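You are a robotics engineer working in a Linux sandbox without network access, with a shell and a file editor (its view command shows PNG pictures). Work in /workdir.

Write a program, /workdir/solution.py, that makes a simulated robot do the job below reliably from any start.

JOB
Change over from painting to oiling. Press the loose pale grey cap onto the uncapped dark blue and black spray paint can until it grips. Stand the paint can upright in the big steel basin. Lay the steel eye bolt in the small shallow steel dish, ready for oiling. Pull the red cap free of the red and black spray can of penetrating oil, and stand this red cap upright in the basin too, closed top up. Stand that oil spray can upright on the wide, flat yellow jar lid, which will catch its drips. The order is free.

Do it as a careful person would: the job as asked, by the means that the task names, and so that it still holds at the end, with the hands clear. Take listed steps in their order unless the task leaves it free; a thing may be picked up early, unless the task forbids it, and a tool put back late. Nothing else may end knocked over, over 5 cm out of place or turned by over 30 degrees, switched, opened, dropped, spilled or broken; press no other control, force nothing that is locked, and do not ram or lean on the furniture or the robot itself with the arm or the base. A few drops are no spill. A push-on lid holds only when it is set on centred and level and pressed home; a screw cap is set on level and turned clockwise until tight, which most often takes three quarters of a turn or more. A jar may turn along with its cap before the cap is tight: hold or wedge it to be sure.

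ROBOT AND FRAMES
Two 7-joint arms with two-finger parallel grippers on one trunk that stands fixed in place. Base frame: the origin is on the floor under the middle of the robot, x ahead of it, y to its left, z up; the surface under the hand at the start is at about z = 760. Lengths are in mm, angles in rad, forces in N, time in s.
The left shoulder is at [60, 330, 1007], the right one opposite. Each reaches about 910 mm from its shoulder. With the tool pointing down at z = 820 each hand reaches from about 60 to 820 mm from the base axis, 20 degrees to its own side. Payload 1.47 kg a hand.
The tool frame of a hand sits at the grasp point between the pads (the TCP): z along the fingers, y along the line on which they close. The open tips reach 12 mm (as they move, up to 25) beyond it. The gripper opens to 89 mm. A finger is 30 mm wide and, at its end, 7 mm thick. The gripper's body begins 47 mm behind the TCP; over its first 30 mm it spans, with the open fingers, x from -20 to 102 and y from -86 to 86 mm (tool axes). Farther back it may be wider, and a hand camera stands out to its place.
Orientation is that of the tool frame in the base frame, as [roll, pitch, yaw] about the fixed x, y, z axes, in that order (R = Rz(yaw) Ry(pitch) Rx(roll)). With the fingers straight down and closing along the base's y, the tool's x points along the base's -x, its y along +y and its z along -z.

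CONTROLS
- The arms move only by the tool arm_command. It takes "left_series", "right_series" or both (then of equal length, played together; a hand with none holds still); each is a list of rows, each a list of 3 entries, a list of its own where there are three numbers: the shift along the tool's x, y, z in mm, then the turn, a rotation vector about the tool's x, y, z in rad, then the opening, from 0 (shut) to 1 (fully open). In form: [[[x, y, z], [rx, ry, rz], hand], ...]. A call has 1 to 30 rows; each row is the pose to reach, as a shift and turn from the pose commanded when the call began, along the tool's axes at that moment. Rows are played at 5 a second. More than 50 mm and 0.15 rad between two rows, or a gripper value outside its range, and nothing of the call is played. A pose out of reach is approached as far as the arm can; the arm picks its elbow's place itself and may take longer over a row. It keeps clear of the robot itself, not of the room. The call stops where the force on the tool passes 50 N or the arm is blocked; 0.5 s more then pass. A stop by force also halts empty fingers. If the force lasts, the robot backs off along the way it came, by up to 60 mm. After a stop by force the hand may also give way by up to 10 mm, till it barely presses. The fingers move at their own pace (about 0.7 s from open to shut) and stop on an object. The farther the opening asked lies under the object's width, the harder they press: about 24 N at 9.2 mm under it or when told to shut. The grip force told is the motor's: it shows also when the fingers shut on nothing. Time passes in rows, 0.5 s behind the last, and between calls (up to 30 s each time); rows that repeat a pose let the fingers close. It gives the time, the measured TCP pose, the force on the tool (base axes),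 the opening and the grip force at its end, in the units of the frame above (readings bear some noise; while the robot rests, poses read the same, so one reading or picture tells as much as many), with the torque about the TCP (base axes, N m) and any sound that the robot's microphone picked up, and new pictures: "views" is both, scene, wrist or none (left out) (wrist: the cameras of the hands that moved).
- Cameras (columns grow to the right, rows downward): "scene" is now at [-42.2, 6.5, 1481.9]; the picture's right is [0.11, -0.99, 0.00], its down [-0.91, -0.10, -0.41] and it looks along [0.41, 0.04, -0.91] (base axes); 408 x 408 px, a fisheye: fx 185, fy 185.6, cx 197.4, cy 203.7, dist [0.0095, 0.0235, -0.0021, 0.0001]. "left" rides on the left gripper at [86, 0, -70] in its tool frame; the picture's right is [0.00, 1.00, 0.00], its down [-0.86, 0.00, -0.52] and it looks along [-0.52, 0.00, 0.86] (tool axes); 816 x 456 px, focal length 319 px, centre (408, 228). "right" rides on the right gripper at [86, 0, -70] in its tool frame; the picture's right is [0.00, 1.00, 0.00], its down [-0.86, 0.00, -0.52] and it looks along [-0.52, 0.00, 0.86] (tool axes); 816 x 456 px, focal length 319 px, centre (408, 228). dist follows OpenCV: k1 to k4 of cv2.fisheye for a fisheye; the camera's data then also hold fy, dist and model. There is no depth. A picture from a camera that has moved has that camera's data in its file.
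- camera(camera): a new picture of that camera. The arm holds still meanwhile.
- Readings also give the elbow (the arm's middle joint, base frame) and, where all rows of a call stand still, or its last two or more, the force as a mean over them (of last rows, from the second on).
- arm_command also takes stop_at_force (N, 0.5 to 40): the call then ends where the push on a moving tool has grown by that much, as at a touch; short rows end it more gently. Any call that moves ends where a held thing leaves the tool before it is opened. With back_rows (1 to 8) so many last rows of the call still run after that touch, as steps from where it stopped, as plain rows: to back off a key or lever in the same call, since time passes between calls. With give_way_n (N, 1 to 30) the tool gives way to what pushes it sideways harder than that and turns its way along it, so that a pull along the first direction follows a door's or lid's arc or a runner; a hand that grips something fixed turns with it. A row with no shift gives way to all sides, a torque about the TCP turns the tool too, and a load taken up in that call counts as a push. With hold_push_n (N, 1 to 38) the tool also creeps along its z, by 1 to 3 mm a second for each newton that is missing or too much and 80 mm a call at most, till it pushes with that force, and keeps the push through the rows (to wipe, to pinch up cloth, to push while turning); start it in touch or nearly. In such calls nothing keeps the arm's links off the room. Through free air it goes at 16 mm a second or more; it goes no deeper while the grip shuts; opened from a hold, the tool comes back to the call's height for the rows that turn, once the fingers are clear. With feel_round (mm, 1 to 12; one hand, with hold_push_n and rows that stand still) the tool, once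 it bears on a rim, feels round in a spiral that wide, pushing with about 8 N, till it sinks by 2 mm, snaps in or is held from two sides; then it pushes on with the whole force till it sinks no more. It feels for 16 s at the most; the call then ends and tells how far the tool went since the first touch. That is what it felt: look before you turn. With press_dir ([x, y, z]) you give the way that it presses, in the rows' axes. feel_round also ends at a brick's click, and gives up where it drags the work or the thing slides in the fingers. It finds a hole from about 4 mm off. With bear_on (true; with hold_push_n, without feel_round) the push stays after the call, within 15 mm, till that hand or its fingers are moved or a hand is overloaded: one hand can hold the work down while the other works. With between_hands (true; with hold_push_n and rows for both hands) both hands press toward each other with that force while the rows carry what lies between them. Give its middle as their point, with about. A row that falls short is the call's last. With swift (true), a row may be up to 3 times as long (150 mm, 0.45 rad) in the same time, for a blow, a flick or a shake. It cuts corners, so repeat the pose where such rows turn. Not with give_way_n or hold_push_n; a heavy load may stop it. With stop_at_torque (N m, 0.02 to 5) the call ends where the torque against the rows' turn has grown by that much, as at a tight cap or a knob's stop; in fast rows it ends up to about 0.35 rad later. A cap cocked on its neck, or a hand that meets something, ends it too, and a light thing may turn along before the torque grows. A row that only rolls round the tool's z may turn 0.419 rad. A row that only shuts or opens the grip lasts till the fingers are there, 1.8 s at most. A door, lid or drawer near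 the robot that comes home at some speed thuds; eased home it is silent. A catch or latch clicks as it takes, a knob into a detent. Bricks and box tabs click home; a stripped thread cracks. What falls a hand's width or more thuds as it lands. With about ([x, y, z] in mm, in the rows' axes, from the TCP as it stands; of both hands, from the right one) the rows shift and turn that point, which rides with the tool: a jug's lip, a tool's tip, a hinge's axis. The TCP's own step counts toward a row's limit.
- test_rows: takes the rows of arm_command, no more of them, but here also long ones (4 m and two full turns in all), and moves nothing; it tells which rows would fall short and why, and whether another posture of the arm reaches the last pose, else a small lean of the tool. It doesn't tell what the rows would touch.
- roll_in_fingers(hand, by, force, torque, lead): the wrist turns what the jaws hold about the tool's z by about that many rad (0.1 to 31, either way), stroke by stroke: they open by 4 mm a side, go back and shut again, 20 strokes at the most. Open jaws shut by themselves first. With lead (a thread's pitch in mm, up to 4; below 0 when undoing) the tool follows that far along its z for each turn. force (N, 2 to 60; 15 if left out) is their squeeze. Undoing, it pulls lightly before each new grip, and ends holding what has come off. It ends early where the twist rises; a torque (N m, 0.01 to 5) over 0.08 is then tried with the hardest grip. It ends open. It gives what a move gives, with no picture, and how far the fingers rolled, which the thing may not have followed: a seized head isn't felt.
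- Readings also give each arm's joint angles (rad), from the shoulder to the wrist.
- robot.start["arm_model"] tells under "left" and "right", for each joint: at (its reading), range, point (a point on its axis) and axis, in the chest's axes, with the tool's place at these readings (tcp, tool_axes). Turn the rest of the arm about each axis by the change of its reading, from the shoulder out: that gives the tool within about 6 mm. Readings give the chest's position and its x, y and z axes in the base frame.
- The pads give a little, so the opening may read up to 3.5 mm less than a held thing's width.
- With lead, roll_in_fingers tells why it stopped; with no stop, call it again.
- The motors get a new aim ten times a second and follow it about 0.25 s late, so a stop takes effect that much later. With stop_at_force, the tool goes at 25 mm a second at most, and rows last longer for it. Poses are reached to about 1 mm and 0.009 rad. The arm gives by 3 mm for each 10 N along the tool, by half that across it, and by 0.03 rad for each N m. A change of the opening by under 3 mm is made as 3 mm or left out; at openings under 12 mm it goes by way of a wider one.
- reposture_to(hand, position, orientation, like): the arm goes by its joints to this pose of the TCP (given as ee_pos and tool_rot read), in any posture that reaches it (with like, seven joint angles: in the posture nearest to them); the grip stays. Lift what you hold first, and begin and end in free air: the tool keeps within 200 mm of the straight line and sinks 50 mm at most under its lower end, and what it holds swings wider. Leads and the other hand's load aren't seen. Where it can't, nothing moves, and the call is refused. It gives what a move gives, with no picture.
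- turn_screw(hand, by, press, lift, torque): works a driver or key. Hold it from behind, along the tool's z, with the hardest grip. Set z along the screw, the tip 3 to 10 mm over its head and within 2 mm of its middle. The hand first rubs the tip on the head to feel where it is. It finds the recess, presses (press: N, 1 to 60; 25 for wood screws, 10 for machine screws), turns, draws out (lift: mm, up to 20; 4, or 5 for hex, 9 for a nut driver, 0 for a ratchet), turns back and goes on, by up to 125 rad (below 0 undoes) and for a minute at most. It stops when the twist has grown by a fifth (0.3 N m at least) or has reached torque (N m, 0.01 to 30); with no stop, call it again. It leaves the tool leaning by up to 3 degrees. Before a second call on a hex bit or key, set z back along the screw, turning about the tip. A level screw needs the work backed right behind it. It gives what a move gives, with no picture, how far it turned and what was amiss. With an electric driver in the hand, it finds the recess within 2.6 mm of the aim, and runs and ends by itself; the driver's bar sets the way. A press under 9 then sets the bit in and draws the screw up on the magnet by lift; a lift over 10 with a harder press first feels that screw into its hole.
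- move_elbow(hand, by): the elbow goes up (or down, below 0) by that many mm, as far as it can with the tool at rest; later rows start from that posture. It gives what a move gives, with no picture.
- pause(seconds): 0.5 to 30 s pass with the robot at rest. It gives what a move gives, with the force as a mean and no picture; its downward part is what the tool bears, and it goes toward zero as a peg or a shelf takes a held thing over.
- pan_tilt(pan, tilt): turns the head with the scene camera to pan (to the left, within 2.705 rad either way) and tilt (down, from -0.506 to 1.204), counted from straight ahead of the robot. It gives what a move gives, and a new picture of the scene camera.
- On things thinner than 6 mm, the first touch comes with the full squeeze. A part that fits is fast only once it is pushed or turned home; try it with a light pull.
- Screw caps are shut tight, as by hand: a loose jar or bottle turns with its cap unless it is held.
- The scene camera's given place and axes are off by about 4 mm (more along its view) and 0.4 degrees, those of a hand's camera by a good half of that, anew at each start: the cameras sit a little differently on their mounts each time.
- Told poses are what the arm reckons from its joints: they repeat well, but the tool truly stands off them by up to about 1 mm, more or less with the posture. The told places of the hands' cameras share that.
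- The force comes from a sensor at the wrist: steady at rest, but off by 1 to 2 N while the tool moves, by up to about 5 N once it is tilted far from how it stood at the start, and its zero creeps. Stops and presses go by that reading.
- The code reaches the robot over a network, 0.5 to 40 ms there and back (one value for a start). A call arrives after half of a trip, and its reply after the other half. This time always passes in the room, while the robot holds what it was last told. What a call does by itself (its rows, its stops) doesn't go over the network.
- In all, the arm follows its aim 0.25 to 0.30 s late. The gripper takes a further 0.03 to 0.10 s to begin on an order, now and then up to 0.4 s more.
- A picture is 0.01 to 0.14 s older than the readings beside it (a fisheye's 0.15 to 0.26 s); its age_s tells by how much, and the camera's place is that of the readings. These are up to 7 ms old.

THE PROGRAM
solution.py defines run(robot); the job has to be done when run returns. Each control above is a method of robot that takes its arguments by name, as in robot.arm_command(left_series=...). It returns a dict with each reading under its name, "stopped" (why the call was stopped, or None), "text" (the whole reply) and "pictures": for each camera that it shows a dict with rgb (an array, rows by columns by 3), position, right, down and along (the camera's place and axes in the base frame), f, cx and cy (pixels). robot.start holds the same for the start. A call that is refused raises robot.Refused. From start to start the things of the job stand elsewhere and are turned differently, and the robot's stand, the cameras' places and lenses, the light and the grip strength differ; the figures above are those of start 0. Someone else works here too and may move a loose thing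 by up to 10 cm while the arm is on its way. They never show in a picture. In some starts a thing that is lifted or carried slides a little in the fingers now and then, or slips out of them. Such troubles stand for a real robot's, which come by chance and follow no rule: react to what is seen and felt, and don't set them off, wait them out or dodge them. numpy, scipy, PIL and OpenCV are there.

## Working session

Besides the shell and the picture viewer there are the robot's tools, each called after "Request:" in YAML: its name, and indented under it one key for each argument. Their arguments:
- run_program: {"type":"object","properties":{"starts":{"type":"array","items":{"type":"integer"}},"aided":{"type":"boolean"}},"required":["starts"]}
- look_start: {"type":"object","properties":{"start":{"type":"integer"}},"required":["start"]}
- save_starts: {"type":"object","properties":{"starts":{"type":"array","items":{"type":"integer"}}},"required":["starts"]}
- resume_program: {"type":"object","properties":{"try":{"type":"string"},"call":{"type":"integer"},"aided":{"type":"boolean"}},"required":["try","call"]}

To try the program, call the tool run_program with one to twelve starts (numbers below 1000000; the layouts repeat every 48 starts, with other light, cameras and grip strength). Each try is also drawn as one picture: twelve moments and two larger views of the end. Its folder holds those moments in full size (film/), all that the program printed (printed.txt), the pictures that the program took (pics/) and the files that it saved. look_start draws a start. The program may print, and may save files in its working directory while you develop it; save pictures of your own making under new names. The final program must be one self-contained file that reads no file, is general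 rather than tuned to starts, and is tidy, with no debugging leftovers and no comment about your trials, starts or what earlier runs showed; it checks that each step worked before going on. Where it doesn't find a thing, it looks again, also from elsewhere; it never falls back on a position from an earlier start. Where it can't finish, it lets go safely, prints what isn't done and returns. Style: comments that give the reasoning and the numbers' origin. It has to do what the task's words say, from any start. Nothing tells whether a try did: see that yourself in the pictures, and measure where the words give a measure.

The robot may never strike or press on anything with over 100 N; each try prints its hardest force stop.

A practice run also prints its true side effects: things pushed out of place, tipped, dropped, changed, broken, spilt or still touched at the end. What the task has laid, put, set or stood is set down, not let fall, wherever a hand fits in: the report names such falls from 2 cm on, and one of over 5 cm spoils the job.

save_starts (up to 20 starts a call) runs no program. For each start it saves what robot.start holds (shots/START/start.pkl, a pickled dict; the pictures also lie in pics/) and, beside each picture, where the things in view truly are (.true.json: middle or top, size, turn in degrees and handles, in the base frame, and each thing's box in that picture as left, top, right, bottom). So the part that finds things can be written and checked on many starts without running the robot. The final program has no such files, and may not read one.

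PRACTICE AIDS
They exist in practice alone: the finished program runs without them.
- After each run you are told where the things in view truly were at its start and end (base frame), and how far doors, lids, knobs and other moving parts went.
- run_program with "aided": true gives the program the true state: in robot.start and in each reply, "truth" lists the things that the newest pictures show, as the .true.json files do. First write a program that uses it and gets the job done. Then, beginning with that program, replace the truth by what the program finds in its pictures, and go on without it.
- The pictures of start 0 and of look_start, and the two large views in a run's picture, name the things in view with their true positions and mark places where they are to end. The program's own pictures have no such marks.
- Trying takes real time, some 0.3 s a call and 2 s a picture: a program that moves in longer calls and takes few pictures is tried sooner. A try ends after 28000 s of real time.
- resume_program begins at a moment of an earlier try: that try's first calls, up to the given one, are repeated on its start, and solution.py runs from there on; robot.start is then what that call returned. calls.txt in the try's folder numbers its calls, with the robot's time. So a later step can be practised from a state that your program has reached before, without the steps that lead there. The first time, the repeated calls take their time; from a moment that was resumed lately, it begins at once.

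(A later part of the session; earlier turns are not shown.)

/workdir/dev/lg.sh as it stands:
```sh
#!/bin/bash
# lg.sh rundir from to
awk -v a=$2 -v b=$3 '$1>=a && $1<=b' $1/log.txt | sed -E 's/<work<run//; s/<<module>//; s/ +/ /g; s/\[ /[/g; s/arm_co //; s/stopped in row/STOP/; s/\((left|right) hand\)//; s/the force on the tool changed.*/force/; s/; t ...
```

Request:
run_program:
  starts: [26,27,28,29,30,31,33,34,35,36,37,39]
  aided: true

```text
start 26: the program ran to its end; ended at 250 s after 185 calls; force stops 0; side effects: none; picture: runs/024_start26/film.png
truly, at the start (base frame, mm): spray can middle [539.0, 102.0, 849.0], turned -167.0 degrees; steel basin middle [570.0, -230.0, 797.0], turned -90.0 degrees; eye bolt middle [435.0, 114.0, 764.0], turned -1.0 degrees; steel parts dish middle [501.0, 340.0, 781.0], turned 93.0 degrees; penetrating oil can middle [702.0, 173.0, 841.0], turned -150.0 degrees; lid middle [702.0, 173.0, 913.0], turned -150.0 degrees; yellow jar lid middle [680.0, 350.0, 768.0], turned -90.0 degrees; lid middle [500.0, 0.0, 786.0], turned -90.0 degrees
truly, at the end (base frame, mm): spray can middle [536.0, -211.0, 853.0], turned 161.0 degrees; steel basin middle [570.0, -230.0, 797.0], turned -90.0 degrees; eye bolt middle [504.0, 340.0, 778.0], turned 0.0 degrees; steel parts dish middle [501.0, 340.0, 781.0], turned 93.0 degrees; penetrating oil can middle [680.0, 351.0, 857.0], turned -135.0 degrees; lid middle [614.0, -231.0, 787.0], turned 126.0 degrees; yellow jar lid middle [680.0, 350.0, 768.0], turned -90.0 degrees; lid middle [536.0, -211.0, 937.0], turned -108.0 degrees
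truly, parts that move: top middle drawer unit drawer slides from 0 (shut) to 455 (open) mm: 0 at the start, 0 to 0 on the way, 0 at the end; blue pliers handle turns from 0 (shut) to 32 (open) degrees: 0 at the start, 0 to 0 on the way, 0 at the end; green motor shaft turns from 0 (shut) to 360 (open) degrees: -0 at the start, -0 to -0 on the way, -0 at the end; second middle drawer unit drawer slides from 0 (shut) to 455 (open) mm: 0 at the start, 0 to 0 on the way, 0 at the end; red pliers handle turns from 0 (shut) to 32 (open) degrees: -0 at the start, -0 to -0 on the way, -0 at the end; third middle drawer unit drawer slides from 0 (shut) to 455 (open) mm: 0 at the start, 0 to 0 on the way, 0 at the end
Next: pull the red cap off the oil can
Next: pull the red cap off the oil can
Next: stand the oil can on the yellow lid
Next: set the grey cap on the paint can
Next: stand the paint can in the basin
Next: lay the eye bolt in the dish
The job is done.

start 27: the program ran to its end; ended at 261 s after 195 calls; force stops 0; side effects: none; picture: runs/024_start27/film.png
truly, at the start (base frame, mm): spray can middle [730.0, 84.0, 849.0], turned -60.0 degrees; steel basin middle [620.0, -230.0, 797.0], turned -90.0 degrees; eye bolt middle [470.0, 190.0, 764.0], turned -54.0 degrees; steel parts dish middle [586.0, 519.0, 781.0], turned -15.0 degrees; penetrating oil can middle [700.0, 200.0, 841.0], turned -90.0 degrees; lid middle [700.0, 200.0, 913.0], turned -90.0 degrees; yellow jar lid middle [730.0, 350.0, 768.0], turned -90.0 degrees; lid middle [550.0, 0.0, 786.0], turned -90.0 degrees
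truly, at the end (base frame, mm): spray can middle [648.0, -199.0, 853.0], turned -74.0 degrees; steel basin middle [620.0, -230.0, 797.0], turned -90.0 degrees; eye bolt middle [586.0, 521.0, 778.0], turned 15.0 degrees; steel parts dish middle [586.0, 519.0, 781.0], turned -15.0 degrees; penetrating oil can middle [732.0, 350.0, 857.0], turned -60.0 degrees; lid middle [592.0, -257.0, 787.0], turned -130.0 degrees; yellow jar lid middle [730.0, 350.0, 768.0], turned -90.0 degrees; lid middle [648.0, -199.0, 937.0], turned -104.0 degrees
truly, parts that move: top middle drawer unit drawer slides from 0 (shut) to 455 (open) mm: 0 at the start, 0 to 0 on the way, 0 at the end; second middle drawer unit drawer slides from 0 (shut) to 455 (open) mm: 0 at the start, 0 to 0 on the way, 0 at the end; blue pliers handle turns from 0 (shut) to 32 (open) degrees: 0 at the start, 0 to 0 on the way, 0 at the end; red pliers handle turns from 0 (shut) to 32 (open) degrees: -0 at the start, -0 to -0 on the way, -0 at the end; third middle drawer unit drawer slides from 0 (shut) to 455 (open) mm: 0 at the start, 0 to 0 on the way, 0 at the end; parts case latch turns from 0 (shut) to 90 (open) degrees: -0 at the start, -0 to -0 on the way, -0 at the end; top left drawer unit drawer slides from 0 (shut) to 455 (open) mm: 0 at the start, 0 to 0 on the way, 0 at the end; parts case lid turns from 0 (shut) to 115 (open) degrees: -0 at the start, -0 to -0 on the way, -0 at the end
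Next: pull the red cap off the oil can
Next: pull the red cap off the oil can
Next: stand the oil can on the yellow lid
Next: set the grey cap on the paint can
Next: stand the paint can in the basin
Next: lay the eye bolt in the dish
The job is done.

start 28: the program ran to its end; ended at 233 s after 166 calls; force stops 0; side effects: none; picture: runs/024_start28/film.png
truly, at the start (base frame, mm): spray can middle [713.0, -97.0, 849.0], turned -101.0 degrees; steel basin middle [570.0, -330.0, 797.0], turned -90.0 degrees; eye bolt middle [462.0, 7.0, 764.0], turned -145.0 degrees; steel parts dish middle [471.0, 419.0, 781.0], turned 50.0 degrees; penetrating oil can middle [679.0, 12.0, 841.0], turned -134.0 degrees; lid middle [679.0, 12.0, 913.0], turned -134.0 degrees; yellow jar lid middle [680.0, 250.0, 768.0], turned -90.0 degrees; lid middle [500.0, -100.0, 786.0], turned -90.0 degrees
truly, at the end (base frame, mm): spray can middle [537.0, -311.0, 853.0], turned -111.0 degrees; steel basin middle [570.0, -330.0, 797.0], turned -90.0 degrees; eye bolt middle [473.0, 419.0, 778.0], turned -165.0 degrees; steel parts dish middle [471.0, 419.0, 781.0], turned 50.0 degrees; penetrating oil can middle [681.0, 249.0, 857.0], turned -119.0 degrees; lid middle [611.0, -329.0, 787.0], turned 147.0 degrees; yellow jar lid middle [680.0, 250.0, 768.0], turned -90.0 degrees; lid middle [537.0, -311.0, 937.0], turned -100.0 degrees; parts case latch middle [607.0, 716.0, 810.0], turned to -0.0 degrees (shut 0.0, open 90.0)
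truly, parts that move: parts case latch turns from 0 (shut) to 90 (open) degrees: -0 at the start, -0 to -0 on the way, -0 at the end; top middle drawer unit drawer slides from 0 (shut) to 455 (open) mm: 0 at the start, 0 to 0 on the way, 0 at the end; green motor shaft turns from 0 (shut) to 360 (open) degrees: -0 at the start, -0 to -0 on the way, -0 at the end; second middle drawer unit drawer slides from 0 (shut) to 455 (open) mm: 0 at the start, 0 to 0 on the way, 0 at the end; blue pliers handle turns from 0 (shut) to 32 (open) degrees: 0 at the start, 0 to 0 on the way, 0 at the end; red pliers handle turns from 0 (shut) to 32 (open) degrees: -0 at the start, -0 to -0 on the way, -0 at the end; third middle drawer unit drawer slides from 0 (shut) to 455 (open) mm: 0 at the start, 0 to 0 on the way, 0 at the end; top left drawer unit drawer slides from 0 (shut) to 455 (open) mm: 0 at the start, 0 to 0 on the way, 0 at the end
Next: pull the red cap off the oil can
Next: stand the oil can on the yellow lid
Next: set the grey cap on the paint can
Next: stand the paint can in the basin
Next: lay the eye bolt in the dish
The job is done.

start 29: the program ran to its end; ended at 305 s after 229 calls; force stops 0; side effects: none; picture: runs/024_start29/film.png
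truly, at the start (base frame, mm): spray can middle [705.0, -42.0, 849.0], turned -98.0 degrees; steel basin middle [620.0, -230.0, 797.0], turned -90.0 degrees; eye bolt middle [500.0, 425.0, 764.0], turned -18.0 degrees; steel parts dish middle [563.0, 608.0, 781.0], turned 76.0 degrees; penetrating oil can middle [833.0, 176.0, 841.0], turned -80.0 degrees; lid middle [833.0, 176.0, 913.0], turned -80.0 degrees; yellow jar lid middle [730.0, 350.0, 768.0], turned -90.0 degrees
truly, at the end (base frame, mm): spray can middle [654.0, -212.0, 853.0], turned -110.0 degrees; steel basin middle [620.0, -230.0, 797.0], turned -90.0 degrees; eye bolt middle [564.0, 608.0, 778.0], turned 30.0 degrees; steel parts dish middle [563.0, 608.0, 781.0], turned 76.0 degrees; penetrating oil can middle [731.0, 349.0, 857.0], turned -48.0 degrees; lid middle [586.0, -247.0, 787.0], turned -125.0 degrees; yellow jar lid middle [730.0, 350.0, 768.0], turned -90.0 degrees; lid middle [654.0, -212.0, 937.0], turned -101.0 degrees
truly, parts that move: green motor shaft turns from 0 (shut) to 360 (open) degrees: -0 at the start, -0 to -0 on the way, -0 at the end; top middle drawer unit drawer slides from 0 (shut) to 455 (open) mm: 0 at the start, 0 to 0 on the way, 0 at the end; second middle drawer unit drawer slides from 0 (shut) to 455 (open) mm: 0 at the start, 0 to 0 on the way, 0 at the end; blue pliers handle turns from 0 (shut) to 32 (open) degrees: 0 at the start, 0 to 0 on the way, 0 at the end; red pliers handle turns from 0 (shut) to 32 (open) degrees: -0 at the start, -0 to -0 on the way, -0 at the end; third middle drawer unit drawer slides from 0 (shut) to 455 (open) mm: 0 at the start, 0 to 0 on the way, 0 at the end; parts case latch turns from 0 (shut) to 90 (open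) degrees: -0 at the start, -0 to -0 on the way, -0 at the end; top left drawer unit drawer slides from 0 (shut) to 455 (open) mm: 0 at the start, 0 to 0 on the way, 0 at the end
Next: pull the red cap off the oil can
Next: pull the red cap off the oil can
Next: stand the oil can on the yellow lid
  the oil can slipped from the fingers
Next: stand the oil can on the yellow lid
  the oil can has moved
Next: stand the oil can on the yellow lid
Next: set the grey cap on the paint can
Next: stand the paint can in the basin
Next: lay the eye bolt in the dish
  the eye bolt slipped from the fingers
Next: lay the eye bolt in the dish
The job is done.

start 30: the program ran to its end; ended at 224 s after 157 calls; force stops 0; side effects: none; picture: runs/024_start30/film.png
truly, at the start (base frame, mm): spray can middle [619.0, 0.0, 849.0], turned -73.0 degrees; steel basin middle [570.0, -230.0, 797.0], turned -90.0 degrees; eye bolt middle [507.0, 126.0, 764.0], turned -17.0 degrees; steel parts dish middle [468.0, 405.0, 781.0], turned 2.0 degrees; penetrating oil can middle [664.0, 169.0, 841.0], turned 1.0 degrees; lid middle [664.0, 169.0, 913.0], turned 1.0 degrees; yellow jar lid middle [680.0, 350.0, 768.0], turned -90.0 degrees; lid middle [500.0, 0.0, 786.0], turned -90.0 degrees
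truly, at the end (base frame, mm): spray can middle [533.0, -220.0, 853.0], turned -88.0 degrees; steel basin middle [570.0, -230.0, 797.0], turned -90.0 degrees; eye bolt middle [472.0, 405.0, 778.0], turned 0.0 degrees; steel parts dish middle [468.0, 405.0, 781.0], turned 2.0 degrees; penetrating oil can middle [681.0, 350.0, 857.0], turned 16.0 degrees; lid middle [613.0, -220.0, 787.0], turned -49.0 degrees; yellow jar lid middle [680.0, 350.0, 768.0], turned -90.0 degrees; lid middle [533.0, -220.0, 937.0], turned -120.0 degrees
truly, parts that move: top middle drawer unit drawer slides from 0 (shut) to 455 (open) mm: 0 at the start, 0 to 0 on the way, 0 at the end; green motor shaft turns from 0 (shut) to 360 (open) degrees: -0 at the start, -0 to -0 on the way, -0 at the end; second middle drawer unit drawer slides from 0 (shut) to 455 (open) mm: 0 at the start, 0 to 0 on the way, 0 at the end; blue pliers handle turns from 0 (shut) to 32 (open) degrees: 0 at the start, 0 to 0 on the way, 0 at the end; red pliers handle turns from 0 (shut) to 32 (open) degrees: -0 at the start, -0 to -0 on the way, -0 at the end; third middle drawer unit drawer slides from 0 (shut) to 455 (open) mm: 0 at the start, 0 to 0 on the way, 0 at the end; parts case latch turns from 0 (shut) to 90 (open) degrees: -0 at the start, -0 to -0 on the way, -0 at the end; top left drawer unit drawer slides from 0 (shut) to 455 (open) mm: 0 at the start, 0 to 0 on the way, 0 at the end
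Next: pull the red cap off the oil can
Next: stand the oil can on the yellow lid
Next: set the grey cap on the paint can
Next: stand the paint can in the basin
Next: lay the eye bolt in the dish
The job is done.

start 31: the program ran to its end; ended at 547 s after 356 calls; force stops 0; side effects: none; picture: runs/024_start31/film.png
truly, at the start (base frame, mm): spray can middle [538.0, 95.0, 849.0], turned -138.0 degrees; steel basin middle [620.0, -230.0, 797.0], turned -90.0 degrees; eye bolt middle [606.0, 250.0, 764.0], turned -164.0 degrees; steel parts dish middle [545.0, 456.0, 781.0], turned -5.0 degrees; penetrating oil can middle [707.0, 143.0, 841.0], turned 113.0 degrees; lid middle [707.0, 143.0, 913.0], turned 113.0 degrees; yellow jar lid middle [730.0, 350.0, 768.0], turned -90.0 degrees; lid middle [550.0, 0.0, 786.0], turned -90.0 degrees
truly, at the end (base frame, mm): spray can middle [581.0, -220.0, 853.0], turned -155.0 degrees; steel basin middle [620.0, -230.0, 797.0], turned -90.0 degrees; eye bolt middle [546.0, 456.0, 778.0], turned -165.0 degrees; steel parts dish middle [545.0, 456.0, 781.0], turned -5.0 degrees; penetrating oil can middle [733.0, 351.0, 857.0], turned 128.0 degrees; lid middle [661.0, -215.0, 788.0], turned 73.0 degrees; yellow jar lid middle [730.0, 350.0, 768.0], turned -90.0 degrees; lid middle [581.0, -220.0, 937.0], turned -86.0 degrees
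truly, parts that move: top middle drawer unit drawer slides from 0 (shut) to 455 (open) mm: 0 at the start, 0 to 0 on the way, 0 at the end; second middle drawer unit drawer slides from 0 (shut) to 455 (open) mm: 0 at the start, 0 to 0 on the way, 0 at the end; green motor shaft turns from 0 (shut) to 360 (open) degrees: -0 at the start, -0 to -0 on the way, -0 at the end; blue pliers handle turns from 0 (shut) to 32 (open) degrees: 0 at the start, 0 to 0 on the way, 0 at the end; red pliers handle turns from 0 (shut) to 32 (open) degrees: -0 at the start, -0 to -0 on the way, -0 at the end; third middle drawer unit drawer slides from 0 (shut) to 455 (open) mm: 0 at the start, 0 to 0 on the way, 0 at the end; parts case latch turns from 0 (shut) to 90 (open) degrees: -0 at the start, -0 to -0 on the way, -0 at the end; top left drawer unit drawer slides from 0 (shut) to 455 (open) mm: 0 at the start, 0 to 0 on the way, 0 at the end
Next: pull the red cap off the oil can
Next: stand the oil can on the yellow lid
Next: set the grey cap on the paint can
Next: stand the paint can in the basin
  the capped paint can slipped from the fingers
Next: press the grey cap home
  the paint can has moved
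Next: press the grey cap home
  the fingers met something on their way round the paint can
Next: press the grey cap home
  the paint can is not where it was
Next: press the grey cap home
  the paint can has moved
Next: press the grey cap home
  the fingers met something on their way round the paint can
Next: press the grey cap home
  the fingers met something on their way round the paint can
Next: press the grey cap home
  the paint can is not where it was
Next: press the grey cap home
  the paint can has moved
Next: press the grey cap home
Next: stand the paint can in the basin
  the grey cap came off by itself
Next: set the grey cap on the paint can
  the paint can has moved
Next: set the grey cap on the paint can
Next: stand the paint can in the basin
Next: lay the eye bolt in the dish
The job is done.

start 33: the program ran to its end; ended at 250 s after 171 calls; force stops 0; side effects: none; picture: runs/024_start33/film.png
truly, at the start (base frame, mm): spray can middle [736.0, 19.0, 849.0], turned -7.0 degrees; steel basin middle [570.0, -230.0, 797.0], turned -90.0 degrees; eye bolt middle [482.0, 132.0, 764.0], turned -2.0 degrees; steel parts dish middle [465.0, 535.0, 781.0], turned -68.0 degrees; penetrating oil can middle [714.0, 132.0, 841.0], turned -121.0 degrees; lid middle [714.0, 132.0, 913.0], turned -121.0 degrees; yellow jar lid middle [680.0, 350.0, 768.0], turned -90.0 degrees; lid middle [500.0, 0.0, 786.0], turned -90.0 degrees
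truly, at the end (base frame, mm): spray can middle [535.0, -210.0, 853.0], turned -22.0 degrees; steel basin middle [570.0, -230.0, 797.0], turned -90.0 degrees; eye bolt middle [467.0, 536.0, 778.0], turned 15.0 degrees; steel parts dish middle [465.0, 535.0, 781.0], turned -68.0 degrees; penetrating oil can middle [682.0, 351.0, 857.0], turned -105.0 degrees; lid middle [614.0, -231.0, 787.0], turned -172.0 degrees; yellow jar lid middle [680.0, 350.0, 768.0], turned -90.0 degrees; lid middle [535.0, -210.0, 937.0], turned -106.0 degrees
truly, parts that move: top middle drawer unit drawer slides from 0 (shut) to 455 (open) mm: 0 at the start, 0 to 0 on the way, 0 at the end; green motor shaft turns from 0 (shut) to 360 (open) degrees: -0 at the start, -0 to -0 on the way, -0 at the end; second middle drawer unit drawer slides from 0 (shut) to 455 (open) mm: 0 at the start, 0 to 0 on the way, 0 at the end; blue pliers handle turns from 0 (shut) to 32 (open) degrees: 0 at the start, 0 to 0 on the way, 0 at the end; red pliers handle turns from 0 (shut) to 32 (open) degrees: -0 at the start, -0 to -0 on the way, -0 at the end; third middle drawer unit drawer slides from 0 (shut) to 455 (open) mm: 0 at the start, 0 to 0 on the way, 0 at the end; top left drawer unit drawer slides from 0 (shut) to 455 (open) mm: 0 at the start, 0 to 0 on the way, 0 at the end; parts case lid turns from 0 (shut) to 115 (open) degrees: -0 at the start, -0 to -0 on the way, -0 at the end
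Next: pull the red cap off the oil can
Next: stand the oil can on the yellow lid
Next: set the grey cap on the paint can
Next: stand the paint can in the basin
Next: lay the eye bolt in the dish
The job is done.

start 34: the program ran to its end; ended at 295 s after 209 calls; force stops 0; side effects: none; picture: runs/024_start34/film.png
truly, at the start (base frame, mm): spray can middle [677.0, -42.0, 849.0], turned 106.0 degrees; steel basin middle [620.0, -230.0, 797.0], turned -90.0 degrees; eye bolt middle [669.0, 107.0, 764.0], turned -21.0 degrees; steel parts dish middle [517.0, 431.0, 781.0], turned -36.0 degrees; penetrating oil can middle [785.0, 151.0, 841.0], turned 163.0 degrees; lid middle [785.0, 151.0, 913.0], turned 163.0 degrees; yellow jar lid middle [730.0, 350.0, 768.0], turned -90.0 degrees; lid middle [550.0, 0.0, 786.0], turned -90.0 degrees
truly, at the end (base frame, mm): spray can middle [647.0, -202.0, 853.0], turned 90.0 degrees; steel basin middle [620.0, -230.0, 797.0], turned -90.0 degrees; eye bolt middle [520.0, 430.0, 778.0], turned 0.0 degrees; steel parts dish middle [517.0, 431.0, 781.0], turned -36.0 degrees; penetrating oil can middle [733.0, 349.0, 857.0], turned -168.0 degrees; lid middle [580.0, -240.0, 787.0], turned 102.0 degrees; yellow jar lid middle [730.0, 350.0, 768.0], turned -90.0 degrees; lid middle [647.0, -202.0, 937.0], turned -106.0 degrees
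truly, parts that move: green motor shaft turns from 0 (shut) to 360 (open) degrees: -0 at the start, -0 to -0 on the way, -0 at the end; top middle drawer unit drawer slides from 0 (shut) to 455 (open) mm: 0 at the start, 0 to 0 on the way, 0 at the end; blue pliers handle turns from 0 (shut) to 32 (open) degrees: 0 at the start, 0 to 0 on the way, 0 at the end; second middle drawer unit drawer slides from 0 (shut) to 455 (open) mm: 0 at the start, 0 to 0 on the way, 0 at the end; red pliers handle turns from 0 (shut) to 32 (open) degrees: -0 at the start, -0 to -0 on the way, -0 at the end; third middle drawer unit drawer slides from 0 (shut) to 455 (open) mm: 0 at the start, 0 to 0 on the way, 0 at the end; parts case latch turns from 0 (shut) to 90 (open) degrees: -0 at the start, -0 to -0 on the way, -0 at the end; top left drawer unit drawer slides from 0 (shut) to 455 (open) mm: 0 at the start, 0 to 0 on the way, 0 at the end
Next: pull the red cap off the oil can
Next: pull the red cap off the oil can
Next: stand the oil can on the yellow lid
Next: set the grey cap on the paint can
Next: stand the paint can in the basin
Next: lay the eye bolt in the dish
  the fingers missed the eye bolt
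Next: lay the eye bolt in the dish
The job is done.

start 35: the program ran to its end; ended at 264 s after 185 calls; force stops 0; side effects: none; picture: runs/024_start35/film.png
truly, at the start (base frame, mm): spray can middle [624.0, 22.0, 849.0], turned 116.0 degrees; steel basin middle [520.0, -230.0, 797.0], turned -90.0 degrees; eye bolt middle [375.0, 182.0, 764.0], turned 40.0 degrees; steel parts dish middle [511.0, 540.0, 781.0], turned -64.0 degrees; penetrating oil can middle [616.0, 171.0, 841.0], turned -72.0 degrees; lid middle [616.0, 171.0, 913.0], turned -72.0 degrees; yellow jar lid middle [630.0, 350.0, 768.0], turned -90.0 degrees; lid middle [450.0, 0.0, 786.0], turned -90.0 degrees
truly, at the end (base frame, mm): spray can middle [480.0, -218.0, 853.0], turned 103.0 degrees; steel basin middle [520.0, -230.0, 797.0], turned -90.0 degrees; eye bolt middle [513.0, 541.0, 778.0], turned 25.0 degrees; steel parts dish middle [511.0, 540.0, 781.0], turned -64.0 degrees; penetrating oil can middle [630.0, 351.0, 857.0], turned -57.0 degrees; lid middle [561.0, -219.0, 787.0], turned -141.0 degrees; yellow jar lid middle [630.0, 350.0, 768.0], turned -90.0 degrees; lid middle [480.0, -218.0, 937.0], turned -88.0 degrees
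truly, parts that move: top middle drawer unit drawer slides from 0 (shut) to 455 (open) mm: 0 at the start, 0 to 0 on the way, 0 at the end; green motor shaft turns from 0 (shut) to 360 (open) degrees: -0 at the start, -0 to -0 on the way, -0 at the end; second middle drawer unit drawer slides from 0 (shut) to 455 (open) mm: 0 at the start, 0 to 0 on the way, 0 at the end; blue pliers handle turns from 0 (shut) to 32 (open) degrees: 0 at the start, 0 to 0 on the way, 0 at the end; red pliers handle turns from 0 (shut) to 32 (open) degrees: -0 at the start, -0 to -0 on the way, -0 at the end; third middle drawer unit drawer slides from 0 (shut) to 455 (open) mm: 0 at the start, 0 to 0 on the way, 0 at the end; parts case latch turns from 0 (shut) to 90 (open) degrees: -0 at the start, -0 to -0 on the way, -0 at the end; top left drawer unit drawer slides from 0 (shut) to 455 (open) mm: 0 at the start, 0 to 0 on the way, 0 at the end
Next: pull the red cap off the oil can
Next: stand the oil can on the yellow lid
Next: set the grey cap on the paint can
Next: stand the paint can in the basin
Next: lay the eye bolt in the dish
  the fingers missed the eye bolt
Next: lay the eye bolt in the dish
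The job is done.

start 36: the program ran to its end; ended at 515 s after 362 calls; force stops 0; side effects: none; picture: runs/024_start36/film.png
truly, at the start (base frame, mm): spray can middle [676.0, 41.0, 849.0], turned 22.0 degrees; steel basin middle [570.0, -280.0, 797.0], turned -90.0 degrees; eye bolt middle [562.0, 73.0, 764.0], turned -43.0 degrees; steel parts dish middle [473.0, 409.0, 781.0], turned 111.0 degrees; penetrating oil can middle [778.0, 120.0, 841.0], turned 27.0 degrees; lid middle [778.0, 120.0, 913.0], turned 27.0 degrees; yellow jar lid middle [680.0, 300.0, 768.0], turned -90.0 degrees; lid middle [500.0, -50.0, 786.0], turned -90.0 degrees
truly, at the end (base frame, mm): spray can middle [676.0, 41.0, 849.0], turned 22.0 degrees; steel basin middle [570.0, -280.0, 797.0], turned -90.0 degrees; eye bolt middle [475.0, 409.0, 778.0], turned 0.0 degrees; steel parts dish middle [473.0, 409.0, 781.0], turned 111.0 degrees; penetrating oil can middle [682.0, 299.0, 857.0], turned 42.0 degrees; lid middle [610.0, -270.0, 787.0], turned -43.0 degrees; yellow jar lid middle [680.0, 300.0, 768.0], turned -90.0 degrees
truly, parts that move: green motor shaft turns from 0 (shut) to 360 (open) degrees: -0 at the start, -0 to -0 on the way, -0 at the end; top middle drawer unit drawer slides from 0 (shut) to 455 (open) mm: 0 at the start, 0 to 0 on the way, 0 at the end; second middle drawer unit drawer slides from 0 (shut) to 455 (open) mm: 0 at the start, 0 to 0 on the way, 0 at the end; blue pliers handle turns from 0 (shut) to 32 (open) degrees: 0 at the start, 0 to 0 on the way, 0 at the end; red pliers handle turns from 0 (shut) to 32 (open) degrees: -0 at the start, -0 to -0 on the way, -0 at the end; third middle drawer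 unit drawer slides from 0 (shut) to 455 (open) mm: 0 at the start, 0 to 0 on the way, 0 at the end; top left drawer unit drawer slides from 0 (shut) to 455 (open) mm: 0 at the start, 0 to 0 on the way, 0 at the end
Next: pull the red cap off the oil can
Next: pull the red cap off the oil can
Next: stand the oil can on the yellow lid
Next: set the grey cap on the paint can
  the grey cap slipped from the fingers
Next: stand the grey cap up again
Next: set the grey cap on the paint can
  the cap did not go over the paint can's dome
Next: set the grey cap on the paint can
  the cap did not go over the paint can's dome
Next: set the grey cap on the paint can
  the cap did not go over the paint can's dome
Next: set the grey cap on the paint can
  the cap did not go over the paint can's dome
Next: set the grey cap on the paint can
  the cap did not go over the paint can's dome
Next: set the grey cap on the paint can
  the cap did not go over the paint can's dome
Next: lay the eye bolt in the dish
Not done: set the grey cap on the paint can; press the grey cap home; stand the paint can in the basin

start 37: the program ran to its end; ended at 271 s after 203 calls; force stops 0; side effects: none; picture: runs/024_start37/film.png
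truly, at the start (base frame, mm): spray can middle [684.0, 1.0, 849.0], turned -159.0 degrees; steel basin middle [570.0, -280.0, 797.0], turned -90.0 degrees; eye bolt middle [491.0, 315.0, 764.0], turned -116.0 degrees; steel parts dish middle [462.0, 473.0, 781.0], turned 8.0 degrees; penetrating oil can middle [727.0, 113.0, 841.0], turned -36.0 degrees; lid middle [727.0, 113.0, 913.0], turned -36.0 degrees; yellow jar lid middle [680.0, 300.0, 768.0], turned -90.0 degrees; lid middle [500.0, -50.0, 786.0], turned -90.0 degrees
truly, at the end (base frame, mm): spray can middle [606.0, -273.0, 853.0], turned -176.0 degrees; steel basin middle [570.0, -280.0, 797.0], turned -90.0 degrees; eye bolt middle [462.0, 474.0, 778.0], turned -150.0 degrees; steel parts dish middle [462.0, 473.0, 781.0], turned 8.0 degrees; penetrating oil can middle [680.0, 300.0, 857.0], turned -28.0 degrees; lid middle [535.0, -297.0, 787.0], turned -103.0 degrees; yellow jar lid middle [680.0, 300.0, 768.0], turned -90.0 degrees; lid middle [606.0, -273.0, 937.0], turned -107.0 degrees
truly, parts that move: top middle drawer unit drawer slides from 0 (shut) to 455 (open) mm: 0 at the start, 0 to 0 on the way, 0 at the end; green motor shaft turns from 0 (shut) to 360 (open) degrees: -0 at the start, -0 to -0 on the way, -0 at the end; second middle drawer unit drawer slides from 0 (shut) to 455 (open) mm: 0 at the start, 0 to 0 on the way, 0 at the end; blue pliers handle turns from 0 (shut) to 32 (open) degrees: 0 at the start, 0 to 0 on the way, 0 at the end; red pliers handle turns from 0 (shut) to 32 (open) degrees: -0 at the start, -0 to -0 on the way, -0 at the end; third middle drawer unit drawer slides from 0 (shut) to 455 (open) mm: 0 at the start, 0 to 0 on the way, 0 at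 the end; top left drawer unit drawer slides from 0 (shut) to 455 (open) mm: 0 at the start, 0 to 0 on the way, 0 at the end; parts case lid turns from 0 (shut) to 115 (open) degrees: -0 at the start, -0 to -0 on the way, -0 at the end
Next: pull the red cap off the oil can
Next: pull the red cap off the oil can
Next: stand the oil can on the yellow lid
Next: set the grey cap on the paint can
Next: stand the paint can in the basin
Next: lay the eye bolt in the dish
The job is done.

start 39: the program ran to its end; ended at 233 s after 166 calls; force stops 0; side effects: none; picture: runs/024_start39/film.png
truly, at the start (base frame, mm): spray can middle [684.0, -57.0, 849.0], turned -120.0 degrees; steel basin middle [570.0, -280.0, 797.0], turned -90.0 degrees; eye bolt middle [576.0, 76.0, 764.0], turned -12.0 degrees; steel parts dish middle [482.0, 278.0, 781.0], turned -70.0 degrees; penetrating oil can middle [698.0, 49.0, 841.0], turned 113.0 degrees; lid middle [698.0, 49.0, 913.0], turned 113.0 degrees; yellow jar lid middle [680.0, 300.0, 768.0], turned -90.0 degrees; lid middle [500.0, -50.0, 786.0], turned -90.0 degrees
truly, at the end (base frame, mm): spray can middle [537.0, -261.0, 853.0], turned -137.0 degrees; steel basin middle [570.0, -280.0, 797.0], turned -90.0 degrees; eye bolt middle [483.0, 278.0, 778.0], turned -13.0 degrees; steel parts dish middle [482.0, 278.0, 781.0], turned -70.0 degrees; penetrating oil can middle [682.0, 300.0, 857.0], turned 157.0 degrees; lid middle [613.0, -282.0, 788.0], turned 27.0 degrees; yellow jar lid middle [680.0, 300.0, 768.0], turned -90.0 degrees; lid middle [537.0, -261.0, 937.0], turned -107.0 degrees
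truly, parts that move: top middle drawer unit drawer slides from 0 (shut) to 455 (open) mm: 0 at the start, 0 to 0 on the way, 0 at the end; green motor shaft turns from 0 (shut) to 360 (open) degrees: -0 at the start, -0 to -0 on the way, -0 at the end; second middle drawer unit drawer slides from 0 (shut) to 455 (open) mm: 0 at the start, 0 to 0 on the way, 0 at the end; blue pliers handle turns from 0 (shut) to 32 (open) degrees: 0 at the start, 0 to 0 on the way, 0 at the end; red pliers handle turns from 0 (shut) to 32 (open) degrees: -0 at the start, -0 to -0 on the way, -0 at the end; third middle drawer unit drawer slides from 0 (shut) to 455 (open) mm: 0 at the start, 0 to 0 on the way, 0 at the end
Next: pull the red cap off the oil can
Next: stand the oil can on the yellow lid
Next: set the grey cap on the paint can
Next: stand the paint can in the basin
Next: lay the eye bolt in the dish
The job is done.
```

```bash
cd /workdir; grep -E "##|FIND" runs/024_start36/log.txt | cut -c1-150 | tail -n +9 | head -30; dev/lg.sh runs/024_start36 118 156 200 | grep -v camera
```

```text
37 ## Next: pull the red cap off the oil can
71 ## Next: stand the oil can on the yellow lid
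97 ## Next: set the grey cap on the paint can
112 ##   the grey cap slipped from the fingers
122   FIND grey cap 300 2 ('grey cap', array([498.9,   9.2, 793. ]), array([ 0.9, -0.5,  0. ])) 0.56 cpu0.9
122 ## Next: stand the grey cap up again
140 ## Next: set the grey cap on the paint can
165 ##   the cap did not go over the paint can's dome
175 ## Next: set the grey cap on the paint can
198 ##   the cap did not go over the paint can's dome
208 ## Next: set the grey cap on the paint can
227 ##   the cap did not go over the paint can's dome
238 ## Next: set the grey cap on the paint can
258 ##   the cap did not go over the paint can's dome
268 ## Next: set the grey cap on the paint can
288 ##   the cap did not go over the paint can's dome
298 ## Next: set the grey cap on the paint can
317 ##   the cap did not go over the paint can's dome
327 ## Next: lay the eye bolt in the dish
362 ## Not done: set the grey cap on the paint can; press the grey cap home; stand the paint can in the basin
118 V030 cpu0.2 basin=0.73/0.6 dish=0.51/0.7 yello=0.69/0.8 oil c=0.50/1.0 paint=0.58/1.0 red c=0.63/0.8 eye b=0.69/1.0 | ERR basin:3 dish:4 yellow lid:2 paint can:3 eye bolt:3 red cap:2 oil can:2 
119 t181.4 l 1 move<park<travel<survey [500.1 220.8 1140. ] [-0. 30. 0.] F [0.3 -0.2 0. ] gap 88.8 0.0 - 
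120 t183.8 l repost 0 reposture<park<travel<survey<attempt [420.7 519. 1140.3] [0. 30. -0.] F [0.1 0.2 0.3] gap 88.8 0.1 - 
121 t186.0 r 8 move<travel<survey<attempt [499.7 -219.3 1140.6] [-0. 35. 0.] F [-0.1 -1.1 -0.8] gap 88.8 0.0 - 
122 V031 cpu0.2 basin=0.76/1.0 yello=0.71/0.8 oil c=0.45/0.3 paint=0.48/1.0 red c=0.62/1.0 eye b=0.52/1.0 | ERR basin:1 yellow lid:4 paint can:3 eye bolt:3 red cap:2 
122 FIND grey cap 300 2 ('grey cap', array([498.9, 9.2, 793. ]), array([0.9, -0.5, 0. ])) 0.56 cpu0.9
122 ## Next: stand the grey cap up again
123 t190.3 r 12 move<travel<approach<grip [561.1 -24.8 1002.5] [0. -25. -29.] F [-0.3 0.1 0.5] gap 88.8 0.0 - 
124 V032 cpu0.2 dish=0.43/1.0 paint=0.41/0.3 grey =0.53/1.0 eye b=0.61/1.0 | ERR dish:5 paint can:3 eye bolt:3 grey cap:2 
125 t191.9 r 4 move<approach<grip<set_upright [560.4 -23.3 878.6] [-0. -25. -30.] F [-0.1 0.2 0.6] gap 88.8 0.1 - 
126 V033 cpu0.3 dish=0.31/0.8 grey =0.32/1.0 eye b=0.59/1.0 | ERR dish:4 eye bolt:6 grey cap:1 
127 t193.2 r 1 move<approach<grip<set_upright [547.9 -15.9 847.3] [-0. -25. -30.] F [-0.4 0. 0.4] gap 88.8 0.1 - 
128 V034 cpu0.2 dish=0.39/0.8 grey =0.27/1.0 eye b=0.56/1.0 | ERR dish:4 eye bolt:7 grey cap:1 
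129 t194.2 r 1 move<approach<grip<set_upright [544.2 -14.6 839.9] [-0. -25. -31.] F [-0.3 0.1 0.3] gap 88.8 0.0 - 
130 t197.0 r 11 feel<approach<grip<set_upright [525.8 -3.1 793.6] [-0. -25. -31.] F [-0.3 0.1 0.6] gap 88.8 0.1 - 
131 V035 cpu0.3 grey =0.30/1.0 eye b=0.44/0.7 | ERR eye bolt:11 grey cap:2 
132 t198.5 r 1 set_opening<grip<set_upright<<lambda> [525.9 -3. 793.5] [-0. -25. -31.] F [-0.3 0. 0.6] gap 65.6 28.1 - 
133 t203.5 r 22 move<set_upright<<lambda><attempt [483.6 22.4 804.7] [0. 43. -32.] F [0.1 -1.7 -1.5] gap 65.6 27.8 grey cap 
134 t206.3 r 7 move<set_upright<<lambda><attempt [471.8 28.3 796.8] [-0. 65. -31.] F [-0.2 -2.6 -2.3] gap 65.6 28.2 grey cap 
135 t207.1 r 1 move<lower<set_upright<<lambda> [472.3 29. 797.7] [0. 65. -32.] F [-0.1 -2.3 -2.2] gap 65.6 27.9 grey cap 
136 t207.8 r 1 feel<lower<set_upright<<lambda> [472.6 29. 798.8] [0. 65. -32.] F [-0.1 -2.3 -2. ] gap 65.6 27.9 grey cap 
137 t209.4 r 11 feel<lower<set_upright<<lambda> [472.4 29. 792.8] [0. 65. -32.] F [0.1 -2.1 -1.2] gap 65.6 28.1 grey cap STOP 5 : force
138 t210.5 r 1 set_opening<release<let_go<set_upright [472.3 29. 792.8] [0. 65. -32.] F [-0.2 -2.4 -1.9] gap 80.3 0.1 - 
139 t211.8 r 3 move<release<let_go<set_upright [398.9 73.7 833.3] [0. 65. -32.] F [-0.2 -2.3 -2. ] gap 80.3 0.0 - 
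140 V036 cpu0.2 basin=0.50/0.3 yello=0.57/0.3 paint=0.39/0.4 grey =0.46/1.0 eye b=0.54/1.0 | ERR 
140 ## Next: set the grey cap on the paint can
141 t215.5 r 10 move<park<travel<approach [399.1 74.1 1140.1] [0. 30. -32.] F [0.1 -1.2 -1. ] gap 88.8 0.1 - 
142 t219.8 r repost 0 reposture<park<travel<approach<grip [420.1 -519.6 1140.5] [0. 30. -0.] F [0. -0.9 -0.8] gap 88.8 0.1 - 
143 t223.8 l 13 move<travel<approach<grip [444.5 47.6 1000.3] [0. 20. -30.] F [0. 0. 0.1] gap 88.8 0.0 - 
144 V037 cpu0.2 dish=0.50/0.7 yello=0.72/0.8 oil c=0.41/0.3 grey =0.51/1.0 eye b=0.59/1.0 | ERR 
145 t225.4 l 4 move<approach<grip<take [439.3 47.7 878.8] [0. 20. -30.] F [0.2 -0.2 0.2] gap 88.8 0.1 - 
146 V038 cpu0.2 grey =0.64/1.0 eye b=0.55/1.0 | ERR 
147 t227.4 l 1 move<approach<grip<take [451.6 41.7 845.3] [0. 20. -30.] F [0.3 -0.2 0. ] gap 88.8 0.1 - 
148 V039 cpu0.1 grey =0.81/1.0 eye b=0.54/1.0 | ERR 
149 t228.4 l 1 move<approach<grip<take [453.2 38.2 838. ] [0. 20. -30.] F [0.1 0.2 -0.1] gap 88.8 0.2 - 
150 t229.2 l 1 move<approach<grip<take [453.8 36.1 840.2] [-0. 20. -30.] F [0.2 0. -0.1] gap 88.8 0.1 - 
151 t231.9 l 11 feel<approach<grip<take [468.8 27.9 790.9] [-0. 20. -30.] F [-0.1 -0.1 0.2] gap 88.8 0.0 - 
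152 V040 cpu0.2 grey =0.27/0.8 eye b=0.71/1.0 | ERR 
153 t233.3 l 1 set_opening<grip<take<cap_paint_can [468.8 27.7 791.2] [0. 20. -30.] F [-0.2 -0.5 1.1] gap 66.4 28.0 - 
154 t234.5 l 2 move<carry<take<cap_paint_can [468.8 27.3 818.6] [-0. 20. -30.] F [0. -0.1 -0.3] gap 66.4 27.5 grey cap 
155 t239.5 l 22 move<carry<bring<cap_paint_can [586.7 64.9 997.4] [0. 20. -30.] F [0.3 -0.3 0.1] gap 66.4 27.9 grey cap 
156 t240.7 l 3 move<carry<bring<cap_paint_can [613.6 73.9 997.2] [-0. 20. -30.] F [0.1 -0.1 -0.1] gap 66.4 27.6 grey cap 
```

```bash
cd /workdir; python - <<'E'
import cv2, numpy as np
ims=[cv2.imread(f'runs/024_start36/v{k:03d}.png') for k in (30,31,32,33,36,37,38,39)]
for im,k in zip(ims,(30,31,32,33,36,37,38,39)): cv2.putText(im,str(k),(5,20),0,0.7,(0,255,255),2)
cv2.imwrite('dev/m1.png', np.vstack([np.hstack(ims[i:i+2]) for i in range(0,8,2)]))
E
```

```text
(no output)
```

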